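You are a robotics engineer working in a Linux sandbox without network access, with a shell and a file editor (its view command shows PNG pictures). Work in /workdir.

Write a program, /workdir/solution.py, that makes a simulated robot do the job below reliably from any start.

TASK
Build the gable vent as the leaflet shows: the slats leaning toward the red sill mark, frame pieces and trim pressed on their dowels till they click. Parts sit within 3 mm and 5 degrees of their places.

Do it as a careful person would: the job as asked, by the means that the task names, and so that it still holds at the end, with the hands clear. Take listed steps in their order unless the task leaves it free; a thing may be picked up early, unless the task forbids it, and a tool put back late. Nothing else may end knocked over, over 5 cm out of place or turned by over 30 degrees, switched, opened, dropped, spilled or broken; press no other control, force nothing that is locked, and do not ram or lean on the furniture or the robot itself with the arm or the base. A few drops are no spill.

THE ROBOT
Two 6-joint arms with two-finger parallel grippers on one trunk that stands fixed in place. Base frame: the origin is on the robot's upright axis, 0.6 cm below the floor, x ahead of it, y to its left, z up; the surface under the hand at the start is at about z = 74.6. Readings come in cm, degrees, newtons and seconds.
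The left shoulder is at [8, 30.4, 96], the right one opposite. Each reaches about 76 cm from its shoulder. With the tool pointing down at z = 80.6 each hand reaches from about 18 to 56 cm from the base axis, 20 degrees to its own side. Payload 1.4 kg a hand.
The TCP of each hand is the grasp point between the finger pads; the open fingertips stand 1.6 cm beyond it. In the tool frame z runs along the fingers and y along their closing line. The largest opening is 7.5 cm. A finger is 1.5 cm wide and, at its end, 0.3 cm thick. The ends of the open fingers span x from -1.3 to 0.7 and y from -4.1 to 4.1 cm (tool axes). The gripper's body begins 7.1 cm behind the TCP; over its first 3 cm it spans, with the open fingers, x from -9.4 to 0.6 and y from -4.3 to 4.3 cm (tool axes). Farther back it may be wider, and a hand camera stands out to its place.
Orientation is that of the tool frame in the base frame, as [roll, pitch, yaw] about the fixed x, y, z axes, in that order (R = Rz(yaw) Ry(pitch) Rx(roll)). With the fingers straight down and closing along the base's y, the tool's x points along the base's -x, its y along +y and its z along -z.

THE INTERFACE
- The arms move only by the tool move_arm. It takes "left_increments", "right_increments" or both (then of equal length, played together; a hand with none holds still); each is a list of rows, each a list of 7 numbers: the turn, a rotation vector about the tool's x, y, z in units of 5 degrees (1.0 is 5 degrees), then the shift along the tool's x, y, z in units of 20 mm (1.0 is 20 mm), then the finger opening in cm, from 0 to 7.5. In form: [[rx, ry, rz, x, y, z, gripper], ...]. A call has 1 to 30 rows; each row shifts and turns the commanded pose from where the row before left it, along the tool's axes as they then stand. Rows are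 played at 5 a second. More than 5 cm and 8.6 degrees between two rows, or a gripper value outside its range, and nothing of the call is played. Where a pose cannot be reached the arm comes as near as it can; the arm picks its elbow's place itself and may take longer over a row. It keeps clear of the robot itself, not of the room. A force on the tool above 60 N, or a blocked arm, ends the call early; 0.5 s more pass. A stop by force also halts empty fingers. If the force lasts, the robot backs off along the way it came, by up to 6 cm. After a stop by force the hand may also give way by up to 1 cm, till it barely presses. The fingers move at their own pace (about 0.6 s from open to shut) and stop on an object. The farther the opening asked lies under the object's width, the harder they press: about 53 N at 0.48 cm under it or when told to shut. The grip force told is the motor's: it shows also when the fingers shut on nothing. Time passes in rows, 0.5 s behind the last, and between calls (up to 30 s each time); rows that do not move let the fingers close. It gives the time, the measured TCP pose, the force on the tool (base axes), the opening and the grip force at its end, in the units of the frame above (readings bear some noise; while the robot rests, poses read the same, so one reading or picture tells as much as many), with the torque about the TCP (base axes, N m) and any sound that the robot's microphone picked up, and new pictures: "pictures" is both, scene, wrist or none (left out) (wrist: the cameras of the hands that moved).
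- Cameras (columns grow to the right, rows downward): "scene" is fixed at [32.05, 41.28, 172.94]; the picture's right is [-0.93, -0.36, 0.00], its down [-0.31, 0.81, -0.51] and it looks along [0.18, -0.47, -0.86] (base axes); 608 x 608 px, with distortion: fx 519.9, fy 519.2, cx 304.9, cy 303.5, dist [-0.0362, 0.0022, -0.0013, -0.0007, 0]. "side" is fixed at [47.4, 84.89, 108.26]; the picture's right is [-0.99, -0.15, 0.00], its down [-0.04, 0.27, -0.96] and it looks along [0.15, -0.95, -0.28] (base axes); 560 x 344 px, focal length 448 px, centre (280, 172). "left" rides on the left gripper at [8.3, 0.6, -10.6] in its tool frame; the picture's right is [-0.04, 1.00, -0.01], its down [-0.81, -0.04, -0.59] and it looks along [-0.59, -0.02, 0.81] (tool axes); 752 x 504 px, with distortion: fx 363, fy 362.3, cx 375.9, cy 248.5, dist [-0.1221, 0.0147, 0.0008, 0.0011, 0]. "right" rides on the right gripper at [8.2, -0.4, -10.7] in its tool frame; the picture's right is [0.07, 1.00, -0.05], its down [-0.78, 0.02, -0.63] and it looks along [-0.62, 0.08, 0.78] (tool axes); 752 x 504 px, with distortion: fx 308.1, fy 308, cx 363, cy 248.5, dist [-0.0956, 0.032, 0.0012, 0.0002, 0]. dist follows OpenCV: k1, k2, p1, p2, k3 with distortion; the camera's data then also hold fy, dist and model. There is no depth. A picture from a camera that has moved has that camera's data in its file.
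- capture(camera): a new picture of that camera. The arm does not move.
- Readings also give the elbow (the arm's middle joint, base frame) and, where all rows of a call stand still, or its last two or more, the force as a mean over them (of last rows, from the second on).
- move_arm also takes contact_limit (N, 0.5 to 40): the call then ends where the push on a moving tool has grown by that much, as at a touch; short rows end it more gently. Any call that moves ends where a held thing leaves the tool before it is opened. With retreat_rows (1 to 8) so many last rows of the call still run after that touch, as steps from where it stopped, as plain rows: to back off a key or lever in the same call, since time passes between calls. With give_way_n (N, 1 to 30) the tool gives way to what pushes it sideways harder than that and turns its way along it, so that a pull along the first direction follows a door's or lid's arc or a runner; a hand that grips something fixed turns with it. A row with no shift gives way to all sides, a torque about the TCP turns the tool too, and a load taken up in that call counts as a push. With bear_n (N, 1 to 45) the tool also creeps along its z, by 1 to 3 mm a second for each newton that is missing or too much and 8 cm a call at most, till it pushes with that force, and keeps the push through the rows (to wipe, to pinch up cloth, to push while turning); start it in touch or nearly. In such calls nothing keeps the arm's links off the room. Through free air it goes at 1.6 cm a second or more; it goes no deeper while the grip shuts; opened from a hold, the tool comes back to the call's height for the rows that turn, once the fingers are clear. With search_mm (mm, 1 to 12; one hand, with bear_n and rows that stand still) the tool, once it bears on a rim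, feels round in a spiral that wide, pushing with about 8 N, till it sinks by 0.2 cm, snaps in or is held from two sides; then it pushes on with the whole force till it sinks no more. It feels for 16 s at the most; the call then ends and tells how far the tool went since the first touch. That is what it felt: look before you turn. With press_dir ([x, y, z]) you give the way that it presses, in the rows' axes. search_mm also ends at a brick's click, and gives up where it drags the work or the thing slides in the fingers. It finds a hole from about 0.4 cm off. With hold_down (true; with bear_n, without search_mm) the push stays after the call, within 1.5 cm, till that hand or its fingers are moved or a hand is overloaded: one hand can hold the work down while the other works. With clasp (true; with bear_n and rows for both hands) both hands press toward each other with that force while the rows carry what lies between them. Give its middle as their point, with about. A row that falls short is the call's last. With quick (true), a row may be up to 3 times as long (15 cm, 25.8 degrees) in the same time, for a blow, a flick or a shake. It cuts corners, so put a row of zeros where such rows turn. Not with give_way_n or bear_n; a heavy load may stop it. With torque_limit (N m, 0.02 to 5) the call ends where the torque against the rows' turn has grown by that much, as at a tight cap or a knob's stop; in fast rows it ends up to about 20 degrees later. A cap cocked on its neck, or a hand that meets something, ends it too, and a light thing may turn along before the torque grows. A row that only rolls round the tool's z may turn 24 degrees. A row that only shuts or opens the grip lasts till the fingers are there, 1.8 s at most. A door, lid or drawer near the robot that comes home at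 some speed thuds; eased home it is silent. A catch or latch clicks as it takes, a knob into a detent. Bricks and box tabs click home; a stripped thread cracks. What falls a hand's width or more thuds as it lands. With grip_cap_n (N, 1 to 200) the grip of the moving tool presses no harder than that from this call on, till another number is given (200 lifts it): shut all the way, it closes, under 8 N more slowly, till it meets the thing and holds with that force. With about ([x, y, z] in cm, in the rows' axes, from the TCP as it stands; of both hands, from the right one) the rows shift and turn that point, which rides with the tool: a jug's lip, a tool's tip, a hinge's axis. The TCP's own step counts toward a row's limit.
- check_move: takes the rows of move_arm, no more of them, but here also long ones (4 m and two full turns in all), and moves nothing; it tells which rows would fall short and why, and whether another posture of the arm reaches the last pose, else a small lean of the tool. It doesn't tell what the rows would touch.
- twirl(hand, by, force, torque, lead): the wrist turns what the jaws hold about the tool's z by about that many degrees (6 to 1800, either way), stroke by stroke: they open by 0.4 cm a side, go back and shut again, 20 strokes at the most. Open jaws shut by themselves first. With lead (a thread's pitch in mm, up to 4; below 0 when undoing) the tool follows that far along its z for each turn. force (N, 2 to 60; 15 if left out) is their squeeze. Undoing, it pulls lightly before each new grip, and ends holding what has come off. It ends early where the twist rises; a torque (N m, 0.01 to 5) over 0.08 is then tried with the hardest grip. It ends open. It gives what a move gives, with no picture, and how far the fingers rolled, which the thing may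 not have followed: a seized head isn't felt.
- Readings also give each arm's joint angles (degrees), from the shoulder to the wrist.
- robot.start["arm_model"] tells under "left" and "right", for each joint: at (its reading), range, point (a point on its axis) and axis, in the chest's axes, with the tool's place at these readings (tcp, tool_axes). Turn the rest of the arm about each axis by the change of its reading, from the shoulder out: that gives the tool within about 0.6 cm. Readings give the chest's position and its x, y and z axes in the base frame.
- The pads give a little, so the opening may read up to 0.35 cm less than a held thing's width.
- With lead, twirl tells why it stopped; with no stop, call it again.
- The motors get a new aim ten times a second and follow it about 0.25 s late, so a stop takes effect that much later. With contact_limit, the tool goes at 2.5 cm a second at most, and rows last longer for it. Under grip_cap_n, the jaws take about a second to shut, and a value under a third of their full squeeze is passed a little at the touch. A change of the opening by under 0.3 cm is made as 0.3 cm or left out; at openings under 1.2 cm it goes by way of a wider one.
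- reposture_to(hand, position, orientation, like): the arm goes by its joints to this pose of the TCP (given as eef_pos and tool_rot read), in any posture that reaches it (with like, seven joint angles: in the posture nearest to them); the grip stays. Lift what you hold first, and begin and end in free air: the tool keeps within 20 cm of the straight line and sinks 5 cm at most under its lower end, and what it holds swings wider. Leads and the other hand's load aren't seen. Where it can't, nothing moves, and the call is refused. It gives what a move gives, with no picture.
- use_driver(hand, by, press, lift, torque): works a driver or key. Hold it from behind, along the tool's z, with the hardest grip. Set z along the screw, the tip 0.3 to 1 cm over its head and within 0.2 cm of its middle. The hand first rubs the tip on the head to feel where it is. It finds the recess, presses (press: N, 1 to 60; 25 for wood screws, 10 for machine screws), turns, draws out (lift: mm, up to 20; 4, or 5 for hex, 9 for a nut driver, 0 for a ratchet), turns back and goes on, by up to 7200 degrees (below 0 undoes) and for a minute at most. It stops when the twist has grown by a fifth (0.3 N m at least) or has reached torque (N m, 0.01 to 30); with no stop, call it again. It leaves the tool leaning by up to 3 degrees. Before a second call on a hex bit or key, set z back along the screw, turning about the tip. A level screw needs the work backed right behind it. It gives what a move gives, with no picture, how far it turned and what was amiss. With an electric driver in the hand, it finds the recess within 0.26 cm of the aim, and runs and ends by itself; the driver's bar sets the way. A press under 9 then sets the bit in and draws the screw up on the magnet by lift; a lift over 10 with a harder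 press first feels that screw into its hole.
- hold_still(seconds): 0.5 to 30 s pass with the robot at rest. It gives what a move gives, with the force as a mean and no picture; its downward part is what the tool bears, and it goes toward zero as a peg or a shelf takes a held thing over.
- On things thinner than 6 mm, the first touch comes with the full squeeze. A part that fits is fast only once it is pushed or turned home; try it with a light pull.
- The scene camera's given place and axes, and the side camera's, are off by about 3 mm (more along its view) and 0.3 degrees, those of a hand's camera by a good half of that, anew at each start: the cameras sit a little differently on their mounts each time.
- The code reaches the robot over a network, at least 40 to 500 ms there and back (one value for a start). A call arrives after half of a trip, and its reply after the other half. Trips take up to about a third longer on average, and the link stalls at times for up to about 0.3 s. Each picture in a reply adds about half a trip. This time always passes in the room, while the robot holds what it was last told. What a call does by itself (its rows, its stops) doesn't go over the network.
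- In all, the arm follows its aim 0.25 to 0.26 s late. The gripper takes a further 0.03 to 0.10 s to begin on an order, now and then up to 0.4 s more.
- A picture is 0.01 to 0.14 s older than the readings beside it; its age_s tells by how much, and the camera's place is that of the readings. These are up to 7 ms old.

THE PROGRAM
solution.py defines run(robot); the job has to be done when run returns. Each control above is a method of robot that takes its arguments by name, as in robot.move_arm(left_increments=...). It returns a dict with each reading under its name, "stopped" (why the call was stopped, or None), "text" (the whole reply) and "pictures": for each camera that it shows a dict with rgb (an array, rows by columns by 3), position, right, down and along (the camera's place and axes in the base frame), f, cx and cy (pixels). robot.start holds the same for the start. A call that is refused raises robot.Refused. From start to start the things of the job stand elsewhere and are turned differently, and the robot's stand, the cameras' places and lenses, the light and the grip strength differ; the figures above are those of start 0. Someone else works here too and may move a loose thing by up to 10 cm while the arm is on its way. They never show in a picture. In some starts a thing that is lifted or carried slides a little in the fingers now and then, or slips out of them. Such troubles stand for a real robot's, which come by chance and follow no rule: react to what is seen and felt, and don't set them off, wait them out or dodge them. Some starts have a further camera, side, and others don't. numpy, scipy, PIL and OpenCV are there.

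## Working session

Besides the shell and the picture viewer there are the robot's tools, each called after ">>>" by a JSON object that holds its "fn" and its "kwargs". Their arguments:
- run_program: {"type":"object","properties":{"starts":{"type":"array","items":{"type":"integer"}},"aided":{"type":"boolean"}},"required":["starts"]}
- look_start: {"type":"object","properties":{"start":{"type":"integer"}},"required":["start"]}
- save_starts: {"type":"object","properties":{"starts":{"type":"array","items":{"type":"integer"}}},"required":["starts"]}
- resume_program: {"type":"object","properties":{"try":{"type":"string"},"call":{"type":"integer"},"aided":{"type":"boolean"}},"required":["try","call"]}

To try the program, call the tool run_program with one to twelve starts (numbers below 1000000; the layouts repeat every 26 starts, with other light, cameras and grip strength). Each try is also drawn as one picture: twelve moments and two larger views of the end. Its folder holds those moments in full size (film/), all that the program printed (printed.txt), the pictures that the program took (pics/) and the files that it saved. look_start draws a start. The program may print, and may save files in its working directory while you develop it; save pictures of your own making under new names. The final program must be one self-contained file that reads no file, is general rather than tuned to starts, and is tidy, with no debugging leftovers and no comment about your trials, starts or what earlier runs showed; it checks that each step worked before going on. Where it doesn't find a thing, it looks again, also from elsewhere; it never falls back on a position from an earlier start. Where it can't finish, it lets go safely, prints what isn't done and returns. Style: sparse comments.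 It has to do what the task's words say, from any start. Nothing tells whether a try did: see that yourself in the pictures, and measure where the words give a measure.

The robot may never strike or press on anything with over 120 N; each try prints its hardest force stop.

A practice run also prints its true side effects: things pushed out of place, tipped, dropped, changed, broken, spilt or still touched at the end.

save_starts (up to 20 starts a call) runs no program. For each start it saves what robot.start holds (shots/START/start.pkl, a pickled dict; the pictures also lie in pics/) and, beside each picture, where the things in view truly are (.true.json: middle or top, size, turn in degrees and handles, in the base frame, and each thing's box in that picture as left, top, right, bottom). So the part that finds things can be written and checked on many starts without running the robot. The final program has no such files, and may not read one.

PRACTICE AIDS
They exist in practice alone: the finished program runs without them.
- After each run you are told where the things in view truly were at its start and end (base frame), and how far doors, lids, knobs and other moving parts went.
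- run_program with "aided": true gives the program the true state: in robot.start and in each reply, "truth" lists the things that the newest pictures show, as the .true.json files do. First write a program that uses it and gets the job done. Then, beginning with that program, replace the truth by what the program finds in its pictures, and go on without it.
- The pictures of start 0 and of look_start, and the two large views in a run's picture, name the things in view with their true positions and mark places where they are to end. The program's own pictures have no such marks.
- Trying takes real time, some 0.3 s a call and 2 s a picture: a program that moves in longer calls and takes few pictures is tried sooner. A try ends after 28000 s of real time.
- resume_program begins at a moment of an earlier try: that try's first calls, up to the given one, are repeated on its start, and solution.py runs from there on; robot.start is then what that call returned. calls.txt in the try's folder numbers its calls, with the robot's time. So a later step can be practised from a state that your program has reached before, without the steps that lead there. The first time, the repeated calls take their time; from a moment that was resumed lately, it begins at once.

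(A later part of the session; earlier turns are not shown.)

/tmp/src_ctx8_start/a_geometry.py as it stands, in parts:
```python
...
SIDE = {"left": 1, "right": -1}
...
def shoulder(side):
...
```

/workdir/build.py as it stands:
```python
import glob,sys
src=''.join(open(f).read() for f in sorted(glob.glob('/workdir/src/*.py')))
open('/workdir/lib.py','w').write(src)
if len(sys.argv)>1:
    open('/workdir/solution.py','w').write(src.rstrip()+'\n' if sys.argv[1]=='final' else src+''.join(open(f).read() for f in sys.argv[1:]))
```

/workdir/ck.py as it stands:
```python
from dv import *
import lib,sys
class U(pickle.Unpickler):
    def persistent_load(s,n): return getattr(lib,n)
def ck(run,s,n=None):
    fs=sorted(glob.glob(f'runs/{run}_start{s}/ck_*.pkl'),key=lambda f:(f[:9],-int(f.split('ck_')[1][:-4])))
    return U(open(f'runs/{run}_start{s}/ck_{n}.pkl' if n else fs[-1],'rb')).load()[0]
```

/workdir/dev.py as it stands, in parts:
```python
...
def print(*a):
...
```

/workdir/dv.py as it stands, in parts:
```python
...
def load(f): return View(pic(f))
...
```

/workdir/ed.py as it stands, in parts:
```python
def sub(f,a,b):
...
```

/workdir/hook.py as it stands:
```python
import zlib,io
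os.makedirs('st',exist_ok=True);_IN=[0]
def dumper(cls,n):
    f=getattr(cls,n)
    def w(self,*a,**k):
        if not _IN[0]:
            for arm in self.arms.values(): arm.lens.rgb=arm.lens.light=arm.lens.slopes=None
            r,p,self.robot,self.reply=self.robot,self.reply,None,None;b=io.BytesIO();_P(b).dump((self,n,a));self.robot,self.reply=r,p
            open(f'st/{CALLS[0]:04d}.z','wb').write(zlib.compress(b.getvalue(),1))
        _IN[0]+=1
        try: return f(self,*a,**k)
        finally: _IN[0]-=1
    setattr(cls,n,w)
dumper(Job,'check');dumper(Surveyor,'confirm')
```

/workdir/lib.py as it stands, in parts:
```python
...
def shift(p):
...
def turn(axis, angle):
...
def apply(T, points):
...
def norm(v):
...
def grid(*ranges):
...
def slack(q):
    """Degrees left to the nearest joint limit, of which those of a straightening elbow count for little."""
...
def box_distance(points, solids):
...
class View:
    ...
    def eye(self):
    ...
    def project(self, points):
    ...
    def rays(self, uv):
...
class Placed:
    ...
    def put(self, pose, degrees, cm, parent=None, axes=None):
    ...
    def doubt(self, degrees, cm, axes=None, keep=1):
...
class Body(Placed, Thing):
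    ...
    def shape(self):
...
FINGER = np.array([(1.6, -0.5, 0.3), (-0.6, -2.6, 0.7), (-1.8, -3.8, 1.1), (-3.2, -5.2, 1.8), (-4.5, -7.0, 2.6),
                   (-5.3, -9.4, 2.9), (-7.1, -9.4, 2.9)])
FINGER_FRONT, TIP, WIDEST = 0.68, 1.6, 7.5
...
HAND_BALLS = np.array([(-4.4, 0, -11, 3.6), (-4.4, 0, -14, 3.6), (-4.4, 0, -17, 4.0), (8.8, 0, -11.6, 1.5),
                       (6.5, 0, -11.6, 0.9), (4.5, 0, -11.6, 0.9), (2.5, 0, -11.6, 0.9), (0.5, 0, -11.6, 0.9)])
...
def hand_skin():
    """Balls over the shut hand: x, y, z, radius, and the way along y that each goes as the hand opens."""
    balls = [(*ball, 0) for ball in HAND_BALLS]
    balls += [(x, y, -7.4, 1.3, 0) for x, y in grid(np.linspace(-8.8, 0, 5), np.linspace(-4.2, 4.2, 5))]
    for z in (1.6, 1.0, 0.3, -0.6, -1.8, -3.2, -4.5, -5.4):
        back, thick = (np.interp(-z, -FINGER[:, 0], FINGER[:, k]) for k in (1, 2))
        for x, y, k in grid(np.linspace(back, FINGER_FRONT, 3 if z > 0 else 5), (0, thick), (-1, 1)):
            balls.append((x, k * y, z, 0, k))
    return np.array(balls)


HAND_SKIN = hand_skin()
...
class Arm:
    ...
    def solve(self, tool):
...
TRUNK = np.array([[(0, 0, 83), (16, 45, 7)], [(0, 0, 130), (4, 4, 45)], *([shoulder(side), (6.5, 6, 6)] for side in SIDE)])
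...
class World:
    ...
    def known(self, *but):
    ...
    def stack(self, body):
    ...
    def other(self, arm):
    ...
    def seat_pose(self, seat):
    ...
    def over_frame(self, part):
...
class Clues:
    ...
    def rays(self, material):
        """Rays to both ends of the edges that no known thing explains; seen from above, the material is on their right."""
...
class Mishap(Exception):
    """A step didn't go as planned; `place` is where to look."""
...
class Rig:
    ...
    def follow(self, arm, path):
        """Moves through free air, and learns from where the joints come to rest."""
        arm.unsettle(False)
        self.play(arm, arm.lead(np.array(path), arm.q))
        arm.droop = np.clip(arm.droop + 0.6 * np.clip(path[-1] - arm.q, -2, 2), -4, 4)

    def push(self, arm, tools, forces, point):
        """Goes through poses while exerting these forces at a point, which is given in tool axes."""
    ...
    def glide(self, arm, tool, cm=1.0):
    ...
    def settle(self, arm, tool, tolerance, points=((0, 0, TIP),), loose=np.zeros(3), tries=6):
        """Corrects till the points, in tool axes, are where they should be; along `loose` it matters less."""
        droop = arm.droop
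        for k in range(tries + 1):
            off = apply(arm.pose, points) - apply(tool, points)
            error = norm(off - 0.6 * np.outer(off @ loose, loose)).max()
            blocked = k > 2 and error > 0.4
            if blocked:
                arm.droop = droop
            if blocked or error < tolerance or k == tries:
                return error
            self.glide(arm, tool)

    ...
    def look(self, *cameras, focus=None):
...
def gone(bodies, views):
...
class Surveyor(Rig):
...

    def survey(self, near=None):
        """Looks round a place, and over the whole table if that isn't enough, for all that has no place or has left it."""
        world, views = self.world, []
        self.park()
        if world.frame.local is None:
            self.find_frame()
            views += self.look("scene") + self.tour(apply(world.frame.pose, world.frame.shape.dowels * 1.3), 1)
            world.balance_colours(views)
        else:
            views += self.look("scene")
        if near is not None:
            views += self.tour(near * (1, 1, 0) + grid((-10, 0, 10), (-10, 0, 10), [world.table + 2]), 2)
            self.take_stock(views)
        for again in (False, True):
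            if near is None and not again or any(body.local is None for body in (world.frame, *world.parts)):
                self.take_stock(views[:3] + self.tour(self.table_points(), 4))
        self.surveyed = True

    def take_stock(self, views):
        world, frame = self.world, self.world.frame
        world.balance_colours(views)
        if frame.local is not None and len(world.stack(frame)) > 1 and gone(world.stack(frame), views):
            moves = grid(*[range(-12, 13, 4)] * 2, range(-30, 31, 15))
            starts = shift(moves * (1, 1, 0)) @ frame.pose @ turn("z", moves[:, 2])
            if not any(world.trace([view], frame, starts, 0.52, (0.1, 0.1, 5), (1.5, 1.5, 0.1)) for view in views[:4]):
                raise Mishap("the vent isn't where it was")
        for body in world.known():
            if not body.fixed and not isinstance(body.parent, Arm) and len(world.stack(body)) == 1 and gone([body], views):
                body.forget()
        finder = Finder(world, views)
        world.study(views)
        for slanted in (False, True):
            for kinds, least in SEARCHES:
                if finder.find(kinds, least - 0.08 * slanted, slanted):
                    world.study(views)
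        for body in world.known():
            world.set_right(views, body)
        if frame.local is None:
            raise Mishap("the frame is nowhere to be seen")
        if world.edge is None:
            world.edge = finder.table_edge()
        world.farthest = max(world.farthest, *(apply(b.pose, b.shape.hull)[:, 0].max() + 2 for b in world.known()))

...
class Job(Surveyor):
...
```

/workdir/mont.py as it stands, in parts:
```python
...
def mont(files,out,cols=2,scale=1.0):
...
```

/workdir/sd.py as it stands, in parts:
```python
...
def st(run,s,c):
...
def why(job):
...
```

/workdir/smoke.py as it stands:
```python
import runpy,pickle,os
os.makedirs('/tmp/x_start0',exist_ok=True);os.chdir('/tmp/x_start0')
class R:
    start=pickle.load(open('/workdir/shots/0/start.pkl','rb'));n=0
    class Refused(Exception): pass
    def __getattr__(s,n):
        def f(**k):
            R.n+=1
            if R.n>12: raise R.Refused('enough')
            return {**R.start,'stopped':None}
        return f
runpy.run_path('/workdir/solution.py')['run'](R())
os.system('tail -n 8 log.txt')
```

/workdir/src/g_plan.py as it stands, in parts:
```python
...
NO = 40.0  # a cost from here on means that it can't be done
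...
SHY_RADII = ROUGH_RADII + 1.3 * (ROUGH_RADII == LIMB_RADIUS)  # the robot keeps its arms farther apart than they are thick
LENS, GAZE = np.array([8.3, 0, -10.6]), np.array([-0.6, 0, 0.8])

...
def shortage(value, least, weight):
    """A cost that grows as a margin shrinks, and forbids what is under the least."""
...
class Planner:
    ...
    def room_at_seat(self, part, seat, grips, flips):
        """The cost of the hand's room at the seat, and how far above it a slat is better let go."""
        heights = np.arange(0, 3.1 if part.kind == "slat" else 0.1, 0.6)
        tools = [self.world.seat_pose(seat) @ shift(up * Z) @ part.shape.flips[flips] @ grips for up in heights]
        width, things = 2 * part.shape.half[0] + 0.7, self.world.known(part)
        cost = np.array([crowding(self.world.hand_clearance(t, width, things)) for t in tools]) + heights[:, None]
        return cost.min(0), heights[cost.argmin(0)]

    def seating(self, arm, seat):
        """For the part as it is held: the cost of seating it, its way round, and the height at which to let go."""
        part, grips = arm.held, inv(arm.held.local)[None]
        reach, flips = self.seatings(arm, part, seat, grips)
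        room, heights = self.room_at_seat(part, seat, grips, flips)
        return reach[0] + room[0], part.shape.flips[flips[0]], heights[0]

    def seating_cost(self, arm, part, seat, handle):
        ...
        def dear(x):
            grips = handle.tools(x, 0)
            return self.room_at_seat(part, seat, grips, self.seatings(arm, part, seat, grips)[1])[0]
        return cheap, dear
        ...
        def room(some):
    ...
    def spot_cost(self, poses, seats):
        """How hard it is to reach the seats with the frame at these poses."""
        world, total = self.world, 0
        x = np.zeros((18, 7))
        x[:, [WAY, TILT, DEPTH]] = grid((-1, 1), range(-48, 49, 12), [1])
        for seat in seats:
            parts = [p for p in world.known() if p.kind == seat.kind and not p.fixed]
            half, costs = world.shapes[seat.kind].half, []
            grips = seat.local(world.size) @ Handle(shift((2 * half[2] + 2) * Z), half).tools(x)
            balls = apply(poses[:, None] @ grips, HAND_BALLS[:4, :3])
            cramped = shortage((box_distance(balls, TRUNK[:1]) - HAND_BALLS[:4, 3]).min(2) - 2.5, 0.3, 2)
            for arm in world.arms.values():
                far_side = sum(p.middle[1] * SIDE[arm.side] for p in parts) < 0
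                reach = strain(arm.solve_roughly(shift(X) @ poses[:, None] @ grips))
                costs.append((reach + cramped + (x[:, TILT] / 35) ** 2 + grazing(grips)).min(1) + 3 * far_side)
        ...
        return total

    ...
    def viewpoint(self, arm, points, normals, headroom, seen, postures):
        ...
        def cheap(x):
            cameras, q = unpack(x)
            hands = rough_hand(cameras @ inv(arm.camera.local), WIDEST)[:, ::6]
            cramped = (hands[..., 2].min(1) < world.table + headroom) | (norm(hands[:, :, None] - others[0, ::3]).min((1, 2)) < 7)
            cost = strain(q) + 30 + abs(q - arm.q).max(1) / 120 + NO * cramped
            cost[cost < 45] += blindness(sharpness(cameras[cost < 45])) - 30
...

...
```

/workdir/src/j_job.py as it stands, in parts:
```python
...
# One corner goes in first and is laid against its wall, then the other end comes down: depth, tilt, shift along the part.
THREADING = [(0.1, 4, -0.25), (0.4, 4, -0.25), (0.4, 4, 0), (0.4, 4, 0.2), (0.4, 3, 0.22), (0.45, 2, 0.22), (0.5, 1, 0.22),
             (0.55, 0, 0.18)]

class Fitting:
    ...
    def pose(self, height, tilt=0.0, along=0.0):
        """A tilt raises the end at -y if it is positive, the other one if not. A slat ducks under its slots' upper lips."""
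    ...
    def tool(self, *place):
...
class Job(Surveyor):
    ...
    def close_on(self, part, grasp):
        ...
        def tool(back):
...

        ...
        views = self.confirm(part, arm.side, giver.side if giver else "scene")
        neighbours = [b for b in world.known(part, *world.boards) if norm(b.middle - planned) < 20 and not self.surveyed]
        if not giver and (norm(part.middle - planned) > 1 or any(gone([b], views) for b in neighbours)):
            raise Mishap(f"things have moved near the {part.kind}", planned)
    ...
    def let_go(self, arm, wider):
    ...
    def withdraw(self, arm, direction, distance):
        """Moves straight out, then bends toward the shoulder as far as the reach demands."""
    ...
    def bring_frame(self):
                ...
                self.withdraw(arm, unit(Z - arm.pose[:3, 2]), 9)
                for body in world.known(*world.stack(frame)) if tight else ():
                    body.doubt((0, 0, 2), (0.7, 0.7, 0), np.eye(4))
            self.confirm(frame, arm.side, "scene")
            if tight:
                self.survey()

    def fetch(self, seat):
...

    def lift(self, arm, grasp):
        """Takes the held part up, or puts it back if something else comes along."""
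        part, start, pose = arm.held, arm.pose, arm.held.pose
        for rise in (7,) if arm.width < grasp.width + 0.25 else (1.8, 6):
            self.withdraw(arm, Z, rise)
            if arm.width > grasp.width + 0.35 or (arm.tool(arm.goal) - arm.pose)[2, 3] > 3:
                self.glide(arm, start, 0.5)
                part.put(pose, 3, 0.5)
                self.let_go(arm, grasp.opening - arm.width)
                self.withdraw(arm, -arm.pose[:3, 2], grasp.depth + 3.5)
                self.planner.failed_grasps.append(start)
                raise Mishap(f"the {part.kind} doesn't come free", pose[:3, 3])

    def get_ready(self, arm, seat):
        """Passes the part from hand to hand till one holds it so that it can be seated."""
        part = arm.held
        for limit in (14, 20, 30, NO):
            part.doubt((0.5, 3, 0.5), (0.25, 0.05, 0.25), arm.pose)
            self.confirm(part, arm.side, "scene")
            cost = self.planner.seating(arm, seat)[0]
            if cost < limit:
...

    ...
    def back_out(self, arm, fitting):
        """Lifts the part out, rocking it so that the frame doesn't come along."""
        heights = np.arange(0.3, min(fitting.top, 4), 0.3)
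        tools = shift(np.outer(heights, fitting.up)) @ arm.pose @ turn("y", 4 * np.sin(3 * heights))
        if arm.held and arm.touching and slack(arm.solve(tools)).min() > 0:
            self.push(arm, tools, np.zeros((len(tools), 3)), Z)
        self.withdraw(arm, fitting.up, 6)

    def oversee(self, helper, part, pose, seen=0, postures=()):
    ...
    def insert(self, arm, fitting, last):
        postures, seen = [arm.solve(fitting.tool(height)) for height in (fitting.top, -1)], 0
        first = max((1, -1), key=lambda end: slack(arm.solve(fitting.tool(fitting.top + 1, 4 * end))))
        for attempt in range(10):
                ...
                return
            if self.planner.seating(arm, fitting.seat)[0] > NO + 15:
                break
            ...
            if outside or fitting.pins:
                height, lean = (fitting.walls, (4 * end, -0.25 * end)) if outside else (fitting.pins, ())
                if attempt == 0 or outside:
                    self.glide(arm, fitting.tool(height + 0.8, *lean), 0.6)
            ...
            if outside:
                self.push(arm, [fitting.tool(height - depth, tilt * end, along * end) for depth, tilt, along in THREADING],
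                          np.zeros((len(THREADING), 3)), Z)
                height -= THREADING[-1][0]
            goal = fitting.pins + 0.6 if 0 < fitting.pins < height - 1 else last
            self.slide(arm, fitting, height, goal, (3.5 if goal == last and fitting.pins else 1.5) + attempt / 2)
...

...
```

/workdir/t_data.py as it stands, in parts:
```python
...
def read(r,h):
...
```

View /workdir/v/m.png

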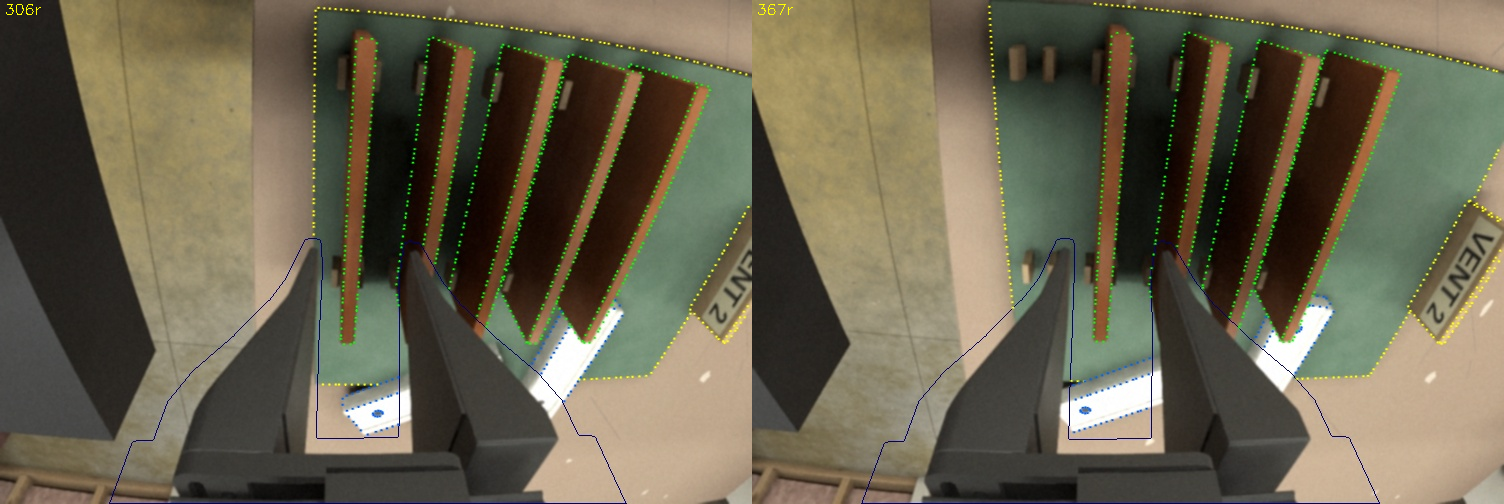

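```bash
cd /workdir && cat > /tmp/e.py <<'P'
from ed import sub
sub('d','''    for z in (1.6, 1.0, 0.3, -0.6, -1.8, -3.2, -4.5, -5.4):
        back, thick = (np.interp(-z, -FINGER[:, 0], FINGER[:, k]) for k in (1, 2))
        for x, y, k in grid(np.linspace(back, FINGER_FRONT, 3 if z > 0 else 5), (0, thick), (-1, 1)):
            balls.append((x, k * y, z, 0, k))
''','''    for row, z in enumerate(np.arange(TIP, -5.5, -0.5)):
        back, thick = (np.interp(-z, -FINGER[:, 0], FINGER[:, k]) for k in (1, 2))
        spots = [(back, y) for y in np.linspace(0, thick, int(thick / 0.65) + 2)]
        if row % 2 == 0:
            spots += list(grid(np.linspace(back, FINGER_FRONT, 3 if z > 0 else 5)[1:], (0, thick)))
        balls += [(x, k * y, z, 0, k) for x, y in spots for k in (-1, 1)]
''')
sub('g','''        heights = np.arange(0, 3.1 if part.kind == "slat" else 0.1, 0.6)
        tools = [self.world.seat_pose(seat) @ shift(up * Z) @ part.shape.flips[flips] @ grips for up in heights]
''','''        heights, left_to_press = (np.arange(0, 3.1, 0.6), 0) if part.kind == "slat" else (np.zeros(1), 0.3)
        tools = [self.world.seat_pose(seat) @ shift(up * Z) @ part.shape.flips[flips] @ grips for up in heights + left_to_press]
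''')
sub('g','''        return reach[0] + room[0], part''','''        return reach[0] + 1.4 * room[0], part''')
sub('g','''            grips = handle.tools(x, 0)
            return self.room''','''            grips = handle.tools(x, 0) @ SLIPPED
            return self.room''')
sub('g','''LENS, GAZE =''','''SLIPPED = shift(0.3 * Z) @ turn("y", 6)  # how a grip may give while its part is worked in
LENS, GAZE =''')
sub('g','''            balls = apply(poses[:, None] @ grips, HAND_BALLS[:4, :3])
            cramped = shortage((box_distance(balls, TRUNK[:1]) - HAND_BALLS[:4, 3]).min(2) - 2.5, 0.3, 2)
''','''            balls = apply(poses[:, None] @ grips, bulk[:, :3])
            cramped = shortage((box_distance(balls, TRUNK[:1]) - bulk[:, 3]).min(2) - 3, 0.3, 3)
''')
sub('g','''        x = np.zeros((18, 7))
''','''        x, bulk = np.zeros((18, 7)), np.vstack([HAND_BALLS[1:4], grid((-8.8, 0), (-4.2, 4.2), [-7.4], [1.3])])
''')
sub('g','''            cramped = (hands[..., 2].min(1) < world.table + headroom) | (norm(hands[:, :, None] - others[0, ::3]).min((1, 2)) < 7)
''','''            cramped = ((hands[..., 2].min(1) < world.table + headroom) | (cameras[:, 0, 3] < TRUNK[0, 1, 0])
                       | (norm(hands[:, :, None] - others[0, ::3]).min((1, 2)) < 7))
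''')
sub('h','''-2, 2), -4, 4)''','''-2, 2), -2.5, 2.5)''')
sub('h','''            blocked = k > 2 and error > 0.4
            if blocked:
                arm.droop = droop
''','''            blocked = k >= min(3, tries) and norm(off).max() > 0.45
            if blocked or k == tries > 3 and error > 2 * tolerance:
                arm.droop = droop
''')
sub('i','''        if near is not None:
            views +=''','''        if near is not None:
            self.mistrust(near)
            views +=''')
sub('i','''    def survey(self, near=None):''','''    def mistrust(self, place):
        """Allows that the loose things round a place have been nudged."""
        for body in self.world.known(self.world.frame):
            if body.parent is None and norm((body.middle - place)[:2]) < 45:
                body.doubt((0, 0, 2), (0.7, 0.7, 0), np.eye(4) @ shift(body.middle))

    def survey(self, near=None):''')
sub('i','''np.eye(4) @ shift(body.middle))''','''np.eye(4))''')
sub('i','''            if not body.fixed and not isinstance(body.parent, Arm) and len(world.stack(body)) == 1 and gone([body], views):
''','''            loose = not body.fixed and not isinstance(body.parent, Arm) and len(world.stack(body)) == 1
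            double = any(other.kind == body.kind and norm(other.middle - body.middle) < 0.6 for other in world.known(body))
            if loose and (double or gone([body], views)):
''')
sub('j','''                for body in world.known(*world.stack(frame)) if tight else ():
                    body.doubt((0, 0, 2), (0.7, 0.7, 0), np.eye(4))
''','''                if tight:
                    self.mistrust(frame.middle)
''')
sub('j','''        neighbours = [b for b in world.known(part, *world.boards) if norm(b.middle - planned) < 20 and not self.surveyed]
''','''        loose = () if self.surveyed else world.known(part, *world.boards, *world.stack(world.frame))
        neighbours = [body for body in loose if norm(body.middle - planned) < 20]
''')
s=open('src/j_job.py').read()
a=s.index('    def lift(self');b=s.index('    def get_ready')
s=s[:a]+'''    def lift(self, arm, grasp):
        """Takes the held part up, or puts it back if something else comes along."""
        part, start, inside = arm.held, arm.pose, self.world.over_frame(arm.held)
        for rise in (7,) if arm.width < grasp.width + 0.25 else (1.8, 6):
            self.withdraw(arm, Z, rise)
            if arm.width > grasp.width + 0.35 or (arm.tool(arm.goal) - arm.pose)[2, 3] > 3 or inside and self.frame_came(arm):
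                self.put_back(arm, start, grasp.opening - arm.width)
                self.planner.failed_grasps.append(start)
                raise Mishap(f"the {part.kind} doesn't come free", part.middle)

    def frame_came(self, arm):
        return gone(self.world.stack(self.world.frame), self.look(arm.side, "scene"))

    def put_back(self, arm, tool, wider):
        self.glide(arm, tool, 0.5)
        arm.held.put(tool @ arm.held.local, 3, 0.5)
        self.let_go(arm, wider)
        self.withdraw(arm, -arm.pose[:3, 2], 7)

'''+s[b:]
open('src/j_job.py','w').write(s)
sub('j','''        heights = np.arange(0.3, min(fitting.top, 4), 0.3)
        tools = shift(np.outer(heights, fitting.up)) @ arm.pose @ turn("y", 4 * np.sin(3 * heights))
        if arm.held and arm.touching and slack(arm.solve(tools)).min() > 0:
            self.push(arm, tools, np.zeros((len(tools), 3)), Z)
        self.withdraw(arm, fitting.up, 6)
''','''        start, inside = arm.pose, arm.held and fitting.heights().min() < fitting.top - 0.2
        heights = np.arange(0.3, min(fitting.top, 4), 0.3)
        tools = shift(np.outer(heights, fitting.up)) @ start @ turn("y", 4 * np.sin(3 * heights))
        if inside and slack(arm.solve(tools)).min() > 0:
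            self.push(arm, tools, np.zeros((len(tools), 3)), Z)
        self.withdraw(arm, fitting.up, 6)
        if inside and self.frame_came(arm):
            self.put_back(arm, start, 0.8)
''')
sub('j','''            if self.planner.seating(arm, fitting.seat)[0] > NO + 15:''','''            if self.planner.seating(arm, fitting.seat)[0] > NO + 12:''')
sub('j','''                height, lean = (fitting.walls, (4 * end, -0.25 * end)) if outside else (fitting.pins, ())
''','''                height, lean = (fitting.walls, threading[0, 1:] * end) if outside else (fitting.pins, ())
''')
sub('j','''for depth, tilt, along in THREADING],
                          np.zeros((len(THREADING), 3)), Z)
                height -= THREADING[-1][0]
''','''for depth, tilt, along in threading],
                          0 * threading, Z)
                height -= threading[-1, 0]
''')
sub('j','''        first = max((1, -1),''','''        threading = THREADING * ((1.6, 1.3, 1.2) if fitting.part.kind == "rail" else 1)
        first = max((1, -1),''')
sub('j','''THREADING = [(0.1, 4, -0.25), (0.4, 4, -0.25), (0.4, 4, 0), (0.4, 4, 0.2), (0.4, 3, 0.22), (0.45, 2, 0.22), (0.5, 1, 0.22),
             (0.55, 0, 0.18)]''','''THREADING = np.array([(0.1, 4, -0.25), (0.4, 4, -0.25), (0.4, 4, -0.25), (0.4, 4, 0), (0.4, 4, 0.2), (0.4, 3, 0.22),
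                      (0.45, 2, 0.22), (0.5, 1, 0.22), (0.55, 0, 0.18)])''')
P
python3 - < /tmp/e.py; python3 build.py dev.py hook.py; python3 - <<'P'
from sd import *
print(len(HAND_SKIN))
for c in (249,256,277,283,307,350): why(st('029',27,c))
P
python3 pk.py 1 8 10 14 16 17 21 2 25 20; python3 fm.py 029 25 22 19 27; awk '$1>=186 && $1<=297' runs/029_start28/log.txt | grep -v " see " | cut -c1-150
```

```text
253
cost 4.1 reach [1.86] tip [ 0.06 -0.74 -0.23] tilt 23.8 [('left jamb', -0.06)] q [ -61.34   65.39  -35.27  -37.24   21.86 -109.6 ]
cost 4.6 reach [1.87] tip [ 0.   -0.68  0.1 ] tilt 23.4 [('left jamb', 0.15)] q [ -61.25   64.86  -35.21  -36.91   21.22 -109.64]
cost 7.2 reach [1.75] tip [-0.   -0.7   0.12] tilt 25.7 [('left jamb', -0.05)] q [ -61.86   63.68  -31.75  -40.45   23.44 -109.37]
cost 67.9 reach [1.87] tip [-0.   -0.76  0.21] tilt 30.3 [('left jamb', -0.53)] q [ -62.95   63.15  -28.45  -44.57   27.88 -108.76]
cost 67.7 reach [1.89] tip [-0.01 -0.77  0.19] tilt 30.4 [('left jamb', -0.55)] q [ -62.99   63.04  -28.18  -44.82   27.9  -108.88]
cost 69.3 reach [1.93] tip [-0.03 -0.78  0.17] tilt 31.3 [('left jamb', -0.71)] q [ -63.18   63.15  -27.83  -45.6    28.74 -108.83]
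1: le3 ri12 ra8 ra19 sl3 sl3 sl4 sl5 sl7 lo5 lo16 sh7 sh31 58s
8: le4 ri12 ra9 ra17 sl3 sl3 sl3 sl4 sl7 lo6 lo14 sh5 sh5 64s
10: le5 ri4 ra21 ra22 sl3 sl3 sl4 sl4 sl7 lo5 lo9 sh18 sh8 71s
14: le4 ri17 ra7 ra16 sl3 sl3 sl4 sl4 sl7 lo6 lo8 sh8 sh8 65s
16: le14 ri7 ra3 ra22 sl3 sl3 sl3 sl4 sl7 lo6 lo16 sh4 sh7 67s
17: le20 ri19 ra8 ra26 sl3 sl3 sl4 sl4 sl7 lo6 lo9 sh9 sh5 62s
21: le5 ri7 ra18 ra4 sl3 sl3 sl4 sl4 sl7 lo5 lo7 sh25 sh4 64s
2: le19 ri5 ra19 ra4 sl3 sl3 sl4 sl4 sl7 lo5 lo5 sh10 sh12 67s
25: le3 ri6 ra4 ra22 sl3 sl3 sl4 sl4 sl102 lo5 lo8 sh5 sh6 78s
20: le20 ri20 ra5 ra22 sl3 sl3 sl4 sl4 sl7 lo6 lo16 sh6 sh5 61s
25: (52,-3,-99)c94 [r c7 16/16 room0.1 1+9s] (36,-6,-1)c12
22: (54,-1,-91)c117 [l c6 15/15 room-1.0 1+9s] (38,-1,-8)c10
19: (50,-4,-107)c40 [r c6 14/14 room-0.0 2+9s] (40,-3,-9)c9
27: (57,1,-88)c142 [r c9 14/14 room1.0 2+9s] (41,-2,-13)c11
186 truth ([48.4, 4.4, 78.9], -6.0, 0) ([40.5, 5.2, 76.0], -6.0, 0)
186 CHECKPOINT head rail
186 fill >head rail
186  fetch >head rail
186   close_on rail@[ 56 -19  78] G(r c10.7 [  0.3   0.7 -32.8   0.8   0.7  -0.1   6.8])
195    settle 0.06/0.13 in 3
198    settle 0.14/0.15 in 2
199   lift R G(r c10.7 [  0.3   0.7 -32.8   0.8   0.7  -0.1   6.8])
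200  get_ready R >head rail
203   seating 5.6 rel 0.0
203  mount R >head rail
209   offs [-0.3  -0.1   7.34] [-0.18 -0.1   7.19]
212   settle 0.07/0.12 in 2
217   settle 0.07/0.1 in 2
219   felt [-0.38  0.    1.15] [-0.36  0.    1.23]
223   offs [-0.13 -0.04  1.35] [-0.11 -0.04  1.41]
225   settle 0.07/0.07 in 2
226   felt [0.03 0.1  0.47] [-0.03  0.1   0.51]
230   offs [ 0.11 -0.08  1.33] [ 0.08 -0.08  1.33]
231   settle 0.05/0.07 in 1
232   felt [-0.05  0.22  0.34] [-0.09  0.22  0.43]
236   offs [-0.07  0.    0.65] [-0.07  0.    0.69]
237   settle 0.05/0.07 in 1
238   felt [-0.01  0.21  0.39] [-0.05  0.21  0.43]
242   offs [-0.05 -0.01  0.76] [-0.05 -0.01  0.73]
245   settle 0.06/0.07 in 3
246   felt [0.26 0.27 0.75] [0.22 0.27 0.83]
255   offs [0.23 0.   1.11] [0.22 0.   1.09]
260   settle 0.06/0.07 in 5
261   felt [0.35 0.21 0.74] [0.27 0.21 0.81]
265   offs [ 0.24 -0.02  1.33] [ 0.2  -0.02  1.36]
271   settle 0.06/0.07 in 6
272   felt [0.01 0.26 0.24] [-0.01  0.26  0.33]
276   offs [-0.02  0.02  0.54] [0.01 0.02 0.54]
281  press   
289   settle 0.04/0.12 in 1
292   !! heard : snap
297 truth ([41.4, 16.7, 78.9], -5.0, 0) ([40.3, 5.2, 76.0], -5.0, 0)
297 CHECKPOINT sill rail
297 fill >sill rail
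297  fetch >sill rail
297   close_on rail@[ 52 -22  78] G(r c3.8 [-1.   0.3  6.6  2.2  0.9  0.  -0. ])
```

```bash
cd /workdir && ls runs/029_start25/pics | sed -n 1,400p | grep -E "^0(2[0-9]|3[0-9])" | head -0; python3 - <<'P'
from sd import *
j=st('029',25,85);w=j.world
for s,pts in (('right',[(850-752,141),(1100-752,95),(1400-752,40)]),('left',[(215,0),(172,105),(240,300),(0,60),(150,330),(0,430)])):
    a=j.arms[s];v=a.lens;v.pose=a.camera.pose;r=v.rays(np.array(pts,float));print(s,v.eye)
    for z in (89,86,76): print(z,(v.eye+r*((z-v.eye[2])/r[:,2:]))[:,:2].round(1).tolist())
P
cp runs/029_start25/film.png v/m.png; ls runs/029_start25/film
```

```text
right [ -3.76 -16.29 111.06]
89 [[13.3, -24.4], [14.4, -6.5], [14.4, 30.9]]
86 [[15.6, -25.5], [16.9, -5.2], [16.9, 37.3]]
76 [[23.3, -29.2], [25.1, -0.8], [25.2, 58.7]]
left [23.01  8.02 91.16]
89 [[22.3, 7.6], [21.8, 7.0], [21.6, 4.9], [20.9, 7.4], [20.2, 4.3], [14.4, 0.2]]
86 [[21.3, 6.9], [20.2, 5.7], [19.5, 0.5], [18.1, 6.6], [16.4, -0.8], [2.5, -10.6]]
76 [[17.9, 4.8], [14.6, 1.1], [12.8, -14.1], [8.5, 3.7], [3.6, -17.9], [-37.3, -46.6]]
00_0s.png
01_45s.png
02_122s.png
03_190s.png
04_278s.png
05_391s.png
06_494s.png
07_572s.png
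08_627s.png
09_707s.png
10_800s.png
11_855s.png
```

View /workdir/shots/25/pics/000_scene.png

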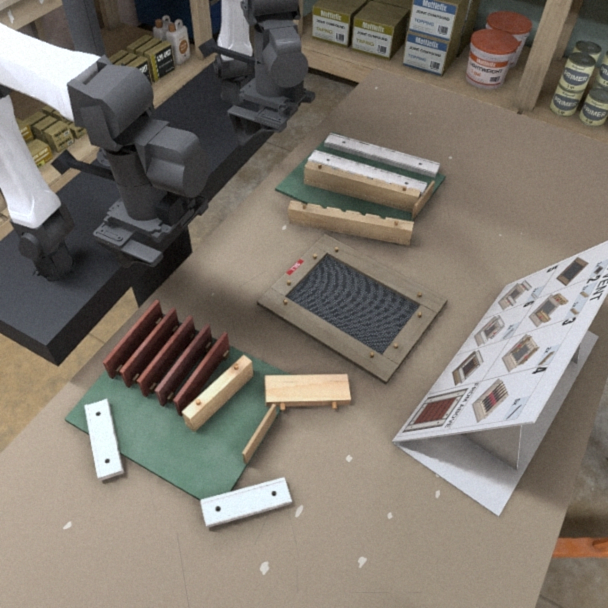

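```bash
cd /workdir && python3 - <<'P'
from dv import *
v=load('shots/25/pics/000_scene');r=v.rays(np.array([(50,338),(55,364),(262,130),(0,292)],float));print(v.eye)
for z in (89,88,87,86,80,78): print(z,(v.eye+r*((z-v.eye[2])/r[:,2:]))[:,:2].round(1).tolist())
ims=[]
for s in (25,0,7):
  for cam in ('scene','side'):
    try: v=load(f'shots/{s}/pics/000_{cam}')
    except Exception: continue
    im=np.uint8(255*(v.rgb[...,::-1]/255)**.55).copy()
    for x0,col in ((14,(0,255,0)),(16,(0,0,255))):
        for z in (89,81):
            for p in v.project(grid([x0],np.arange(-42,43,2),[z])): cv2.circle(im,tuple(np.rint(p).astype(int).tolist()),1,col,-1)
    ims.append(im)
mont(ims[:3],'v/m.png',3)
P
```

```text
[ 73.54 -68.61 160.61]
89 [[18.1, -42.8], [22.1, -46.0], [20.2, 18.6], [4.2, -40.1]]
88 [[17.4, -42.5], [21.4, -45.6], [19.5, 19.8], [3.2, -39.7]]
87 [[16.6, -42.1], [20.7, -45.3], [18.8, 21.0], [2.3, -39.3]]
86 [[15.8, -41.7], [19.9, -45.0], [18.0, 22.2], [1.3, -38.9]]
80 [[11.2, -39.6], [15.6, -43.1], [13.5, 29.5], [-4.5, -36.5]]
78 [[9.6, -38.9], [14.2, -42.5], [12.1, 31.9], [-6.4, -35.7]]
```

View /workdir/v/m.png

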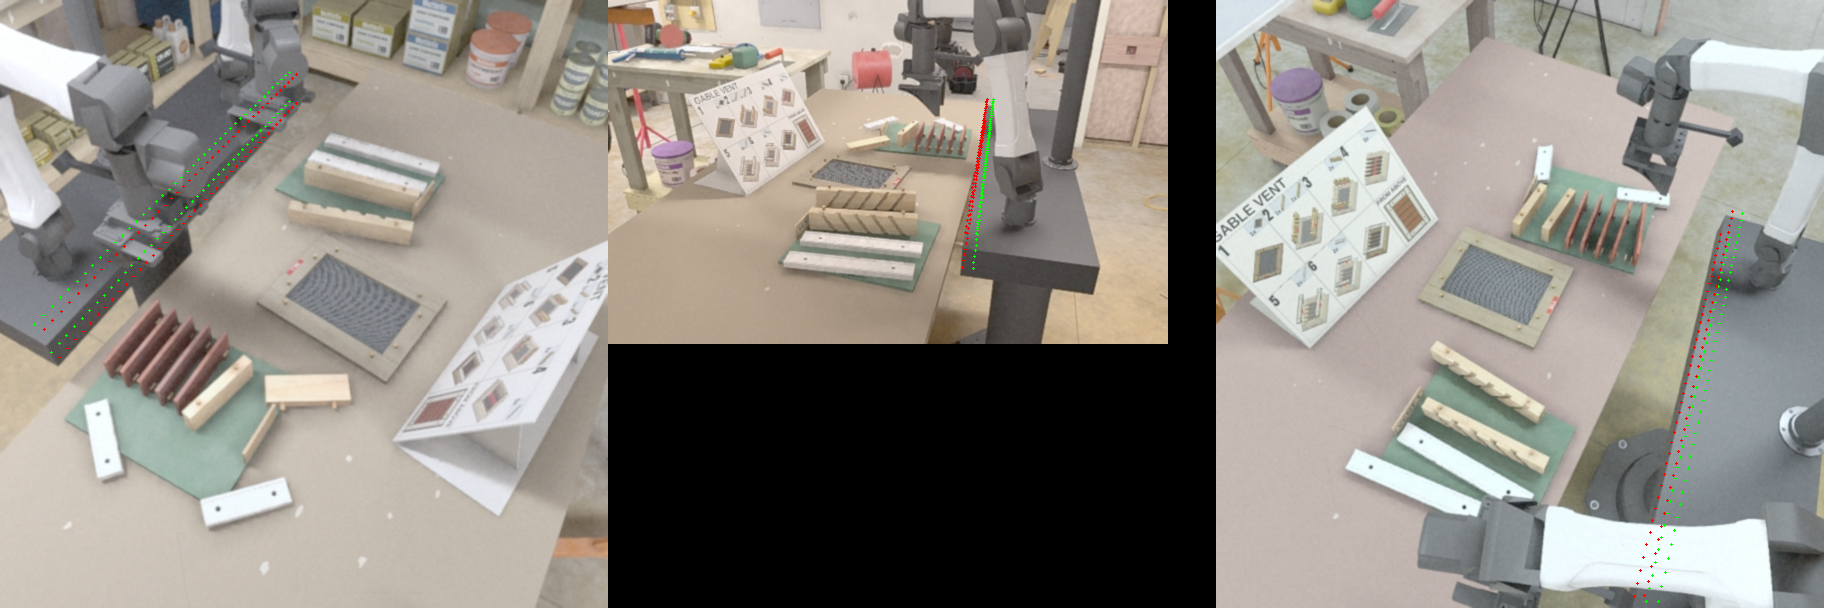

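```bash
cd /workdir && cat > /tmp/e.py <<'P'
from ed import sub
sub('e','''TRUNK = np.array([[(0, 0, 83), (16, 45, 7)], [(0, 0, 130), (4, 4, 45)], *([shoulder(side), (6.5, 6, 6)] for side in SIDE)])''',
'''TRUNK = np.array([[(0, 0, 82), (16, 45, 5.5)], [(0, 0, 130), (5, 5, 45)], *([shoulder(side), (6.5, 7, 7)] for side in SIDE)])''')
sub('e','''radii[close] - 1.5)''','''radii[close] - 0.5)''')
sub('j','''height < last + (0.4 if fitting.pins else 0.9):''','''height < last + (min(0.4 + attempt / 20, 0.56) if fitting.pins else 0.9):''')
P
python3 - < /tmp/e.py; python3 build.py dev.py hook.py; grep -n "def shoulder" -A3 src/a_geometry.py; timeout 570 python3 pk.py 25 0 3 4 5 6 7 9 11 12 39 15 44 19 22 23
```

```text
122:def shoulder(side):
123-    return np.array([6.0, 30.0 * SIDE[side], 96.0])
124-
125-
25: le3 ri6 ra4 ra18 sl3 sl3 sl3 sl4 sl7 lo5 lo7 sh5 sh5 70s
0: le4 ri7 ra4 ra5 sl3 sl3 sl4 sl4 sl7 lo6 lo19 sh15 sh23 46s
3: le12 ri17 ra5 ra3 sl3 sl3 sl4 sl4 sl7 lo5 lo25 sh5 sh6 47s
4: le4 ri10 ra14 ra18 sl3 sl3 sl4 sl5 sl7 lo6 lo13 sh11 sh5 57s
5: le3 ri15 ra8 ra19 sl3 sl3 sl4 sl4 sl7 lo5 lo14 sh9 sh7 52s
6: le11 ri16 ra8 ra5 sl3 sl3 sl4 sl4 sl7 lo4 lo6 sh8 sh16 65s
7: le4 ri10 ra6 ra5 sl3 sl3 sl4 sl4 sl7 lo6 lo21 sh5 sh6 40s
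9: le3 ri4 ra6 ra18 sl3 sl3 sl4 sl4 sl7 lo5 lo6 sh8 sh5 60s
11: le17 ri9 ra4 ra21 sl3 sl3 sl4 sl4 sl7 lo5 lo12 sh5 sh7 48s
12: le3 ri4 ra14 ra16 sl3 sl3 sl3 sl4 sl7 lo4 lo6 sh5 sh5 63s
39: le4 ri10 ra4 ra3 sl3 sl3 sl3 sl4 sl7 lo6 lo13 sh5 sh5 64s
15: le10 ri13 ra7 ra9 sl3 sl3 sl4 sl4 sl7 lo7 lo17 sh6 sh20 37s
44: le4 ri4 ra16 ra7 sl3 sl3 sl4 sl4 sl7 lo4 lo5 sh17 sh5 62s
19: le3 ri8 ra4 ra4 sl3 sl3 sl4 sl4 sl7 lo5 lo10 sh5 sh5 65s
22: le3 ri5 ra4 ra18 sl3 sl3 sl3 sl4 sl7 lo4 lo6 sh5 sh18 67s
23: le18 ri11 ra6 ra22 sl3 sl3 sl4 sl4 sl7 lo5 lo14 sh7 sh6 51s
```

```bash
cd /workdir && cat > inj.py <<'P'
_INJ=set(['left jamb','head rail','sill rail','slat 4','head trim']) if int(os.getcwd().split('start')[-1]) in (26,33,41) else set()
_sl=Job.slide
def sl(self,arm,fitting,*a):
    _sl(self,arm,fitting,*a)
    if fitting.seat.name in _INJ: _INJ.remove(fitting.seat.name);raise Mishap('INJECTED',self.world.frame.middle)
Job.slide=sl
P
python3 build.py dev.py hook.py; python3 smoke.py | tail -1; python3 build.py dev.py hook.py inj.py
```

```text
 12 END 1s 2cpu MB 144
```

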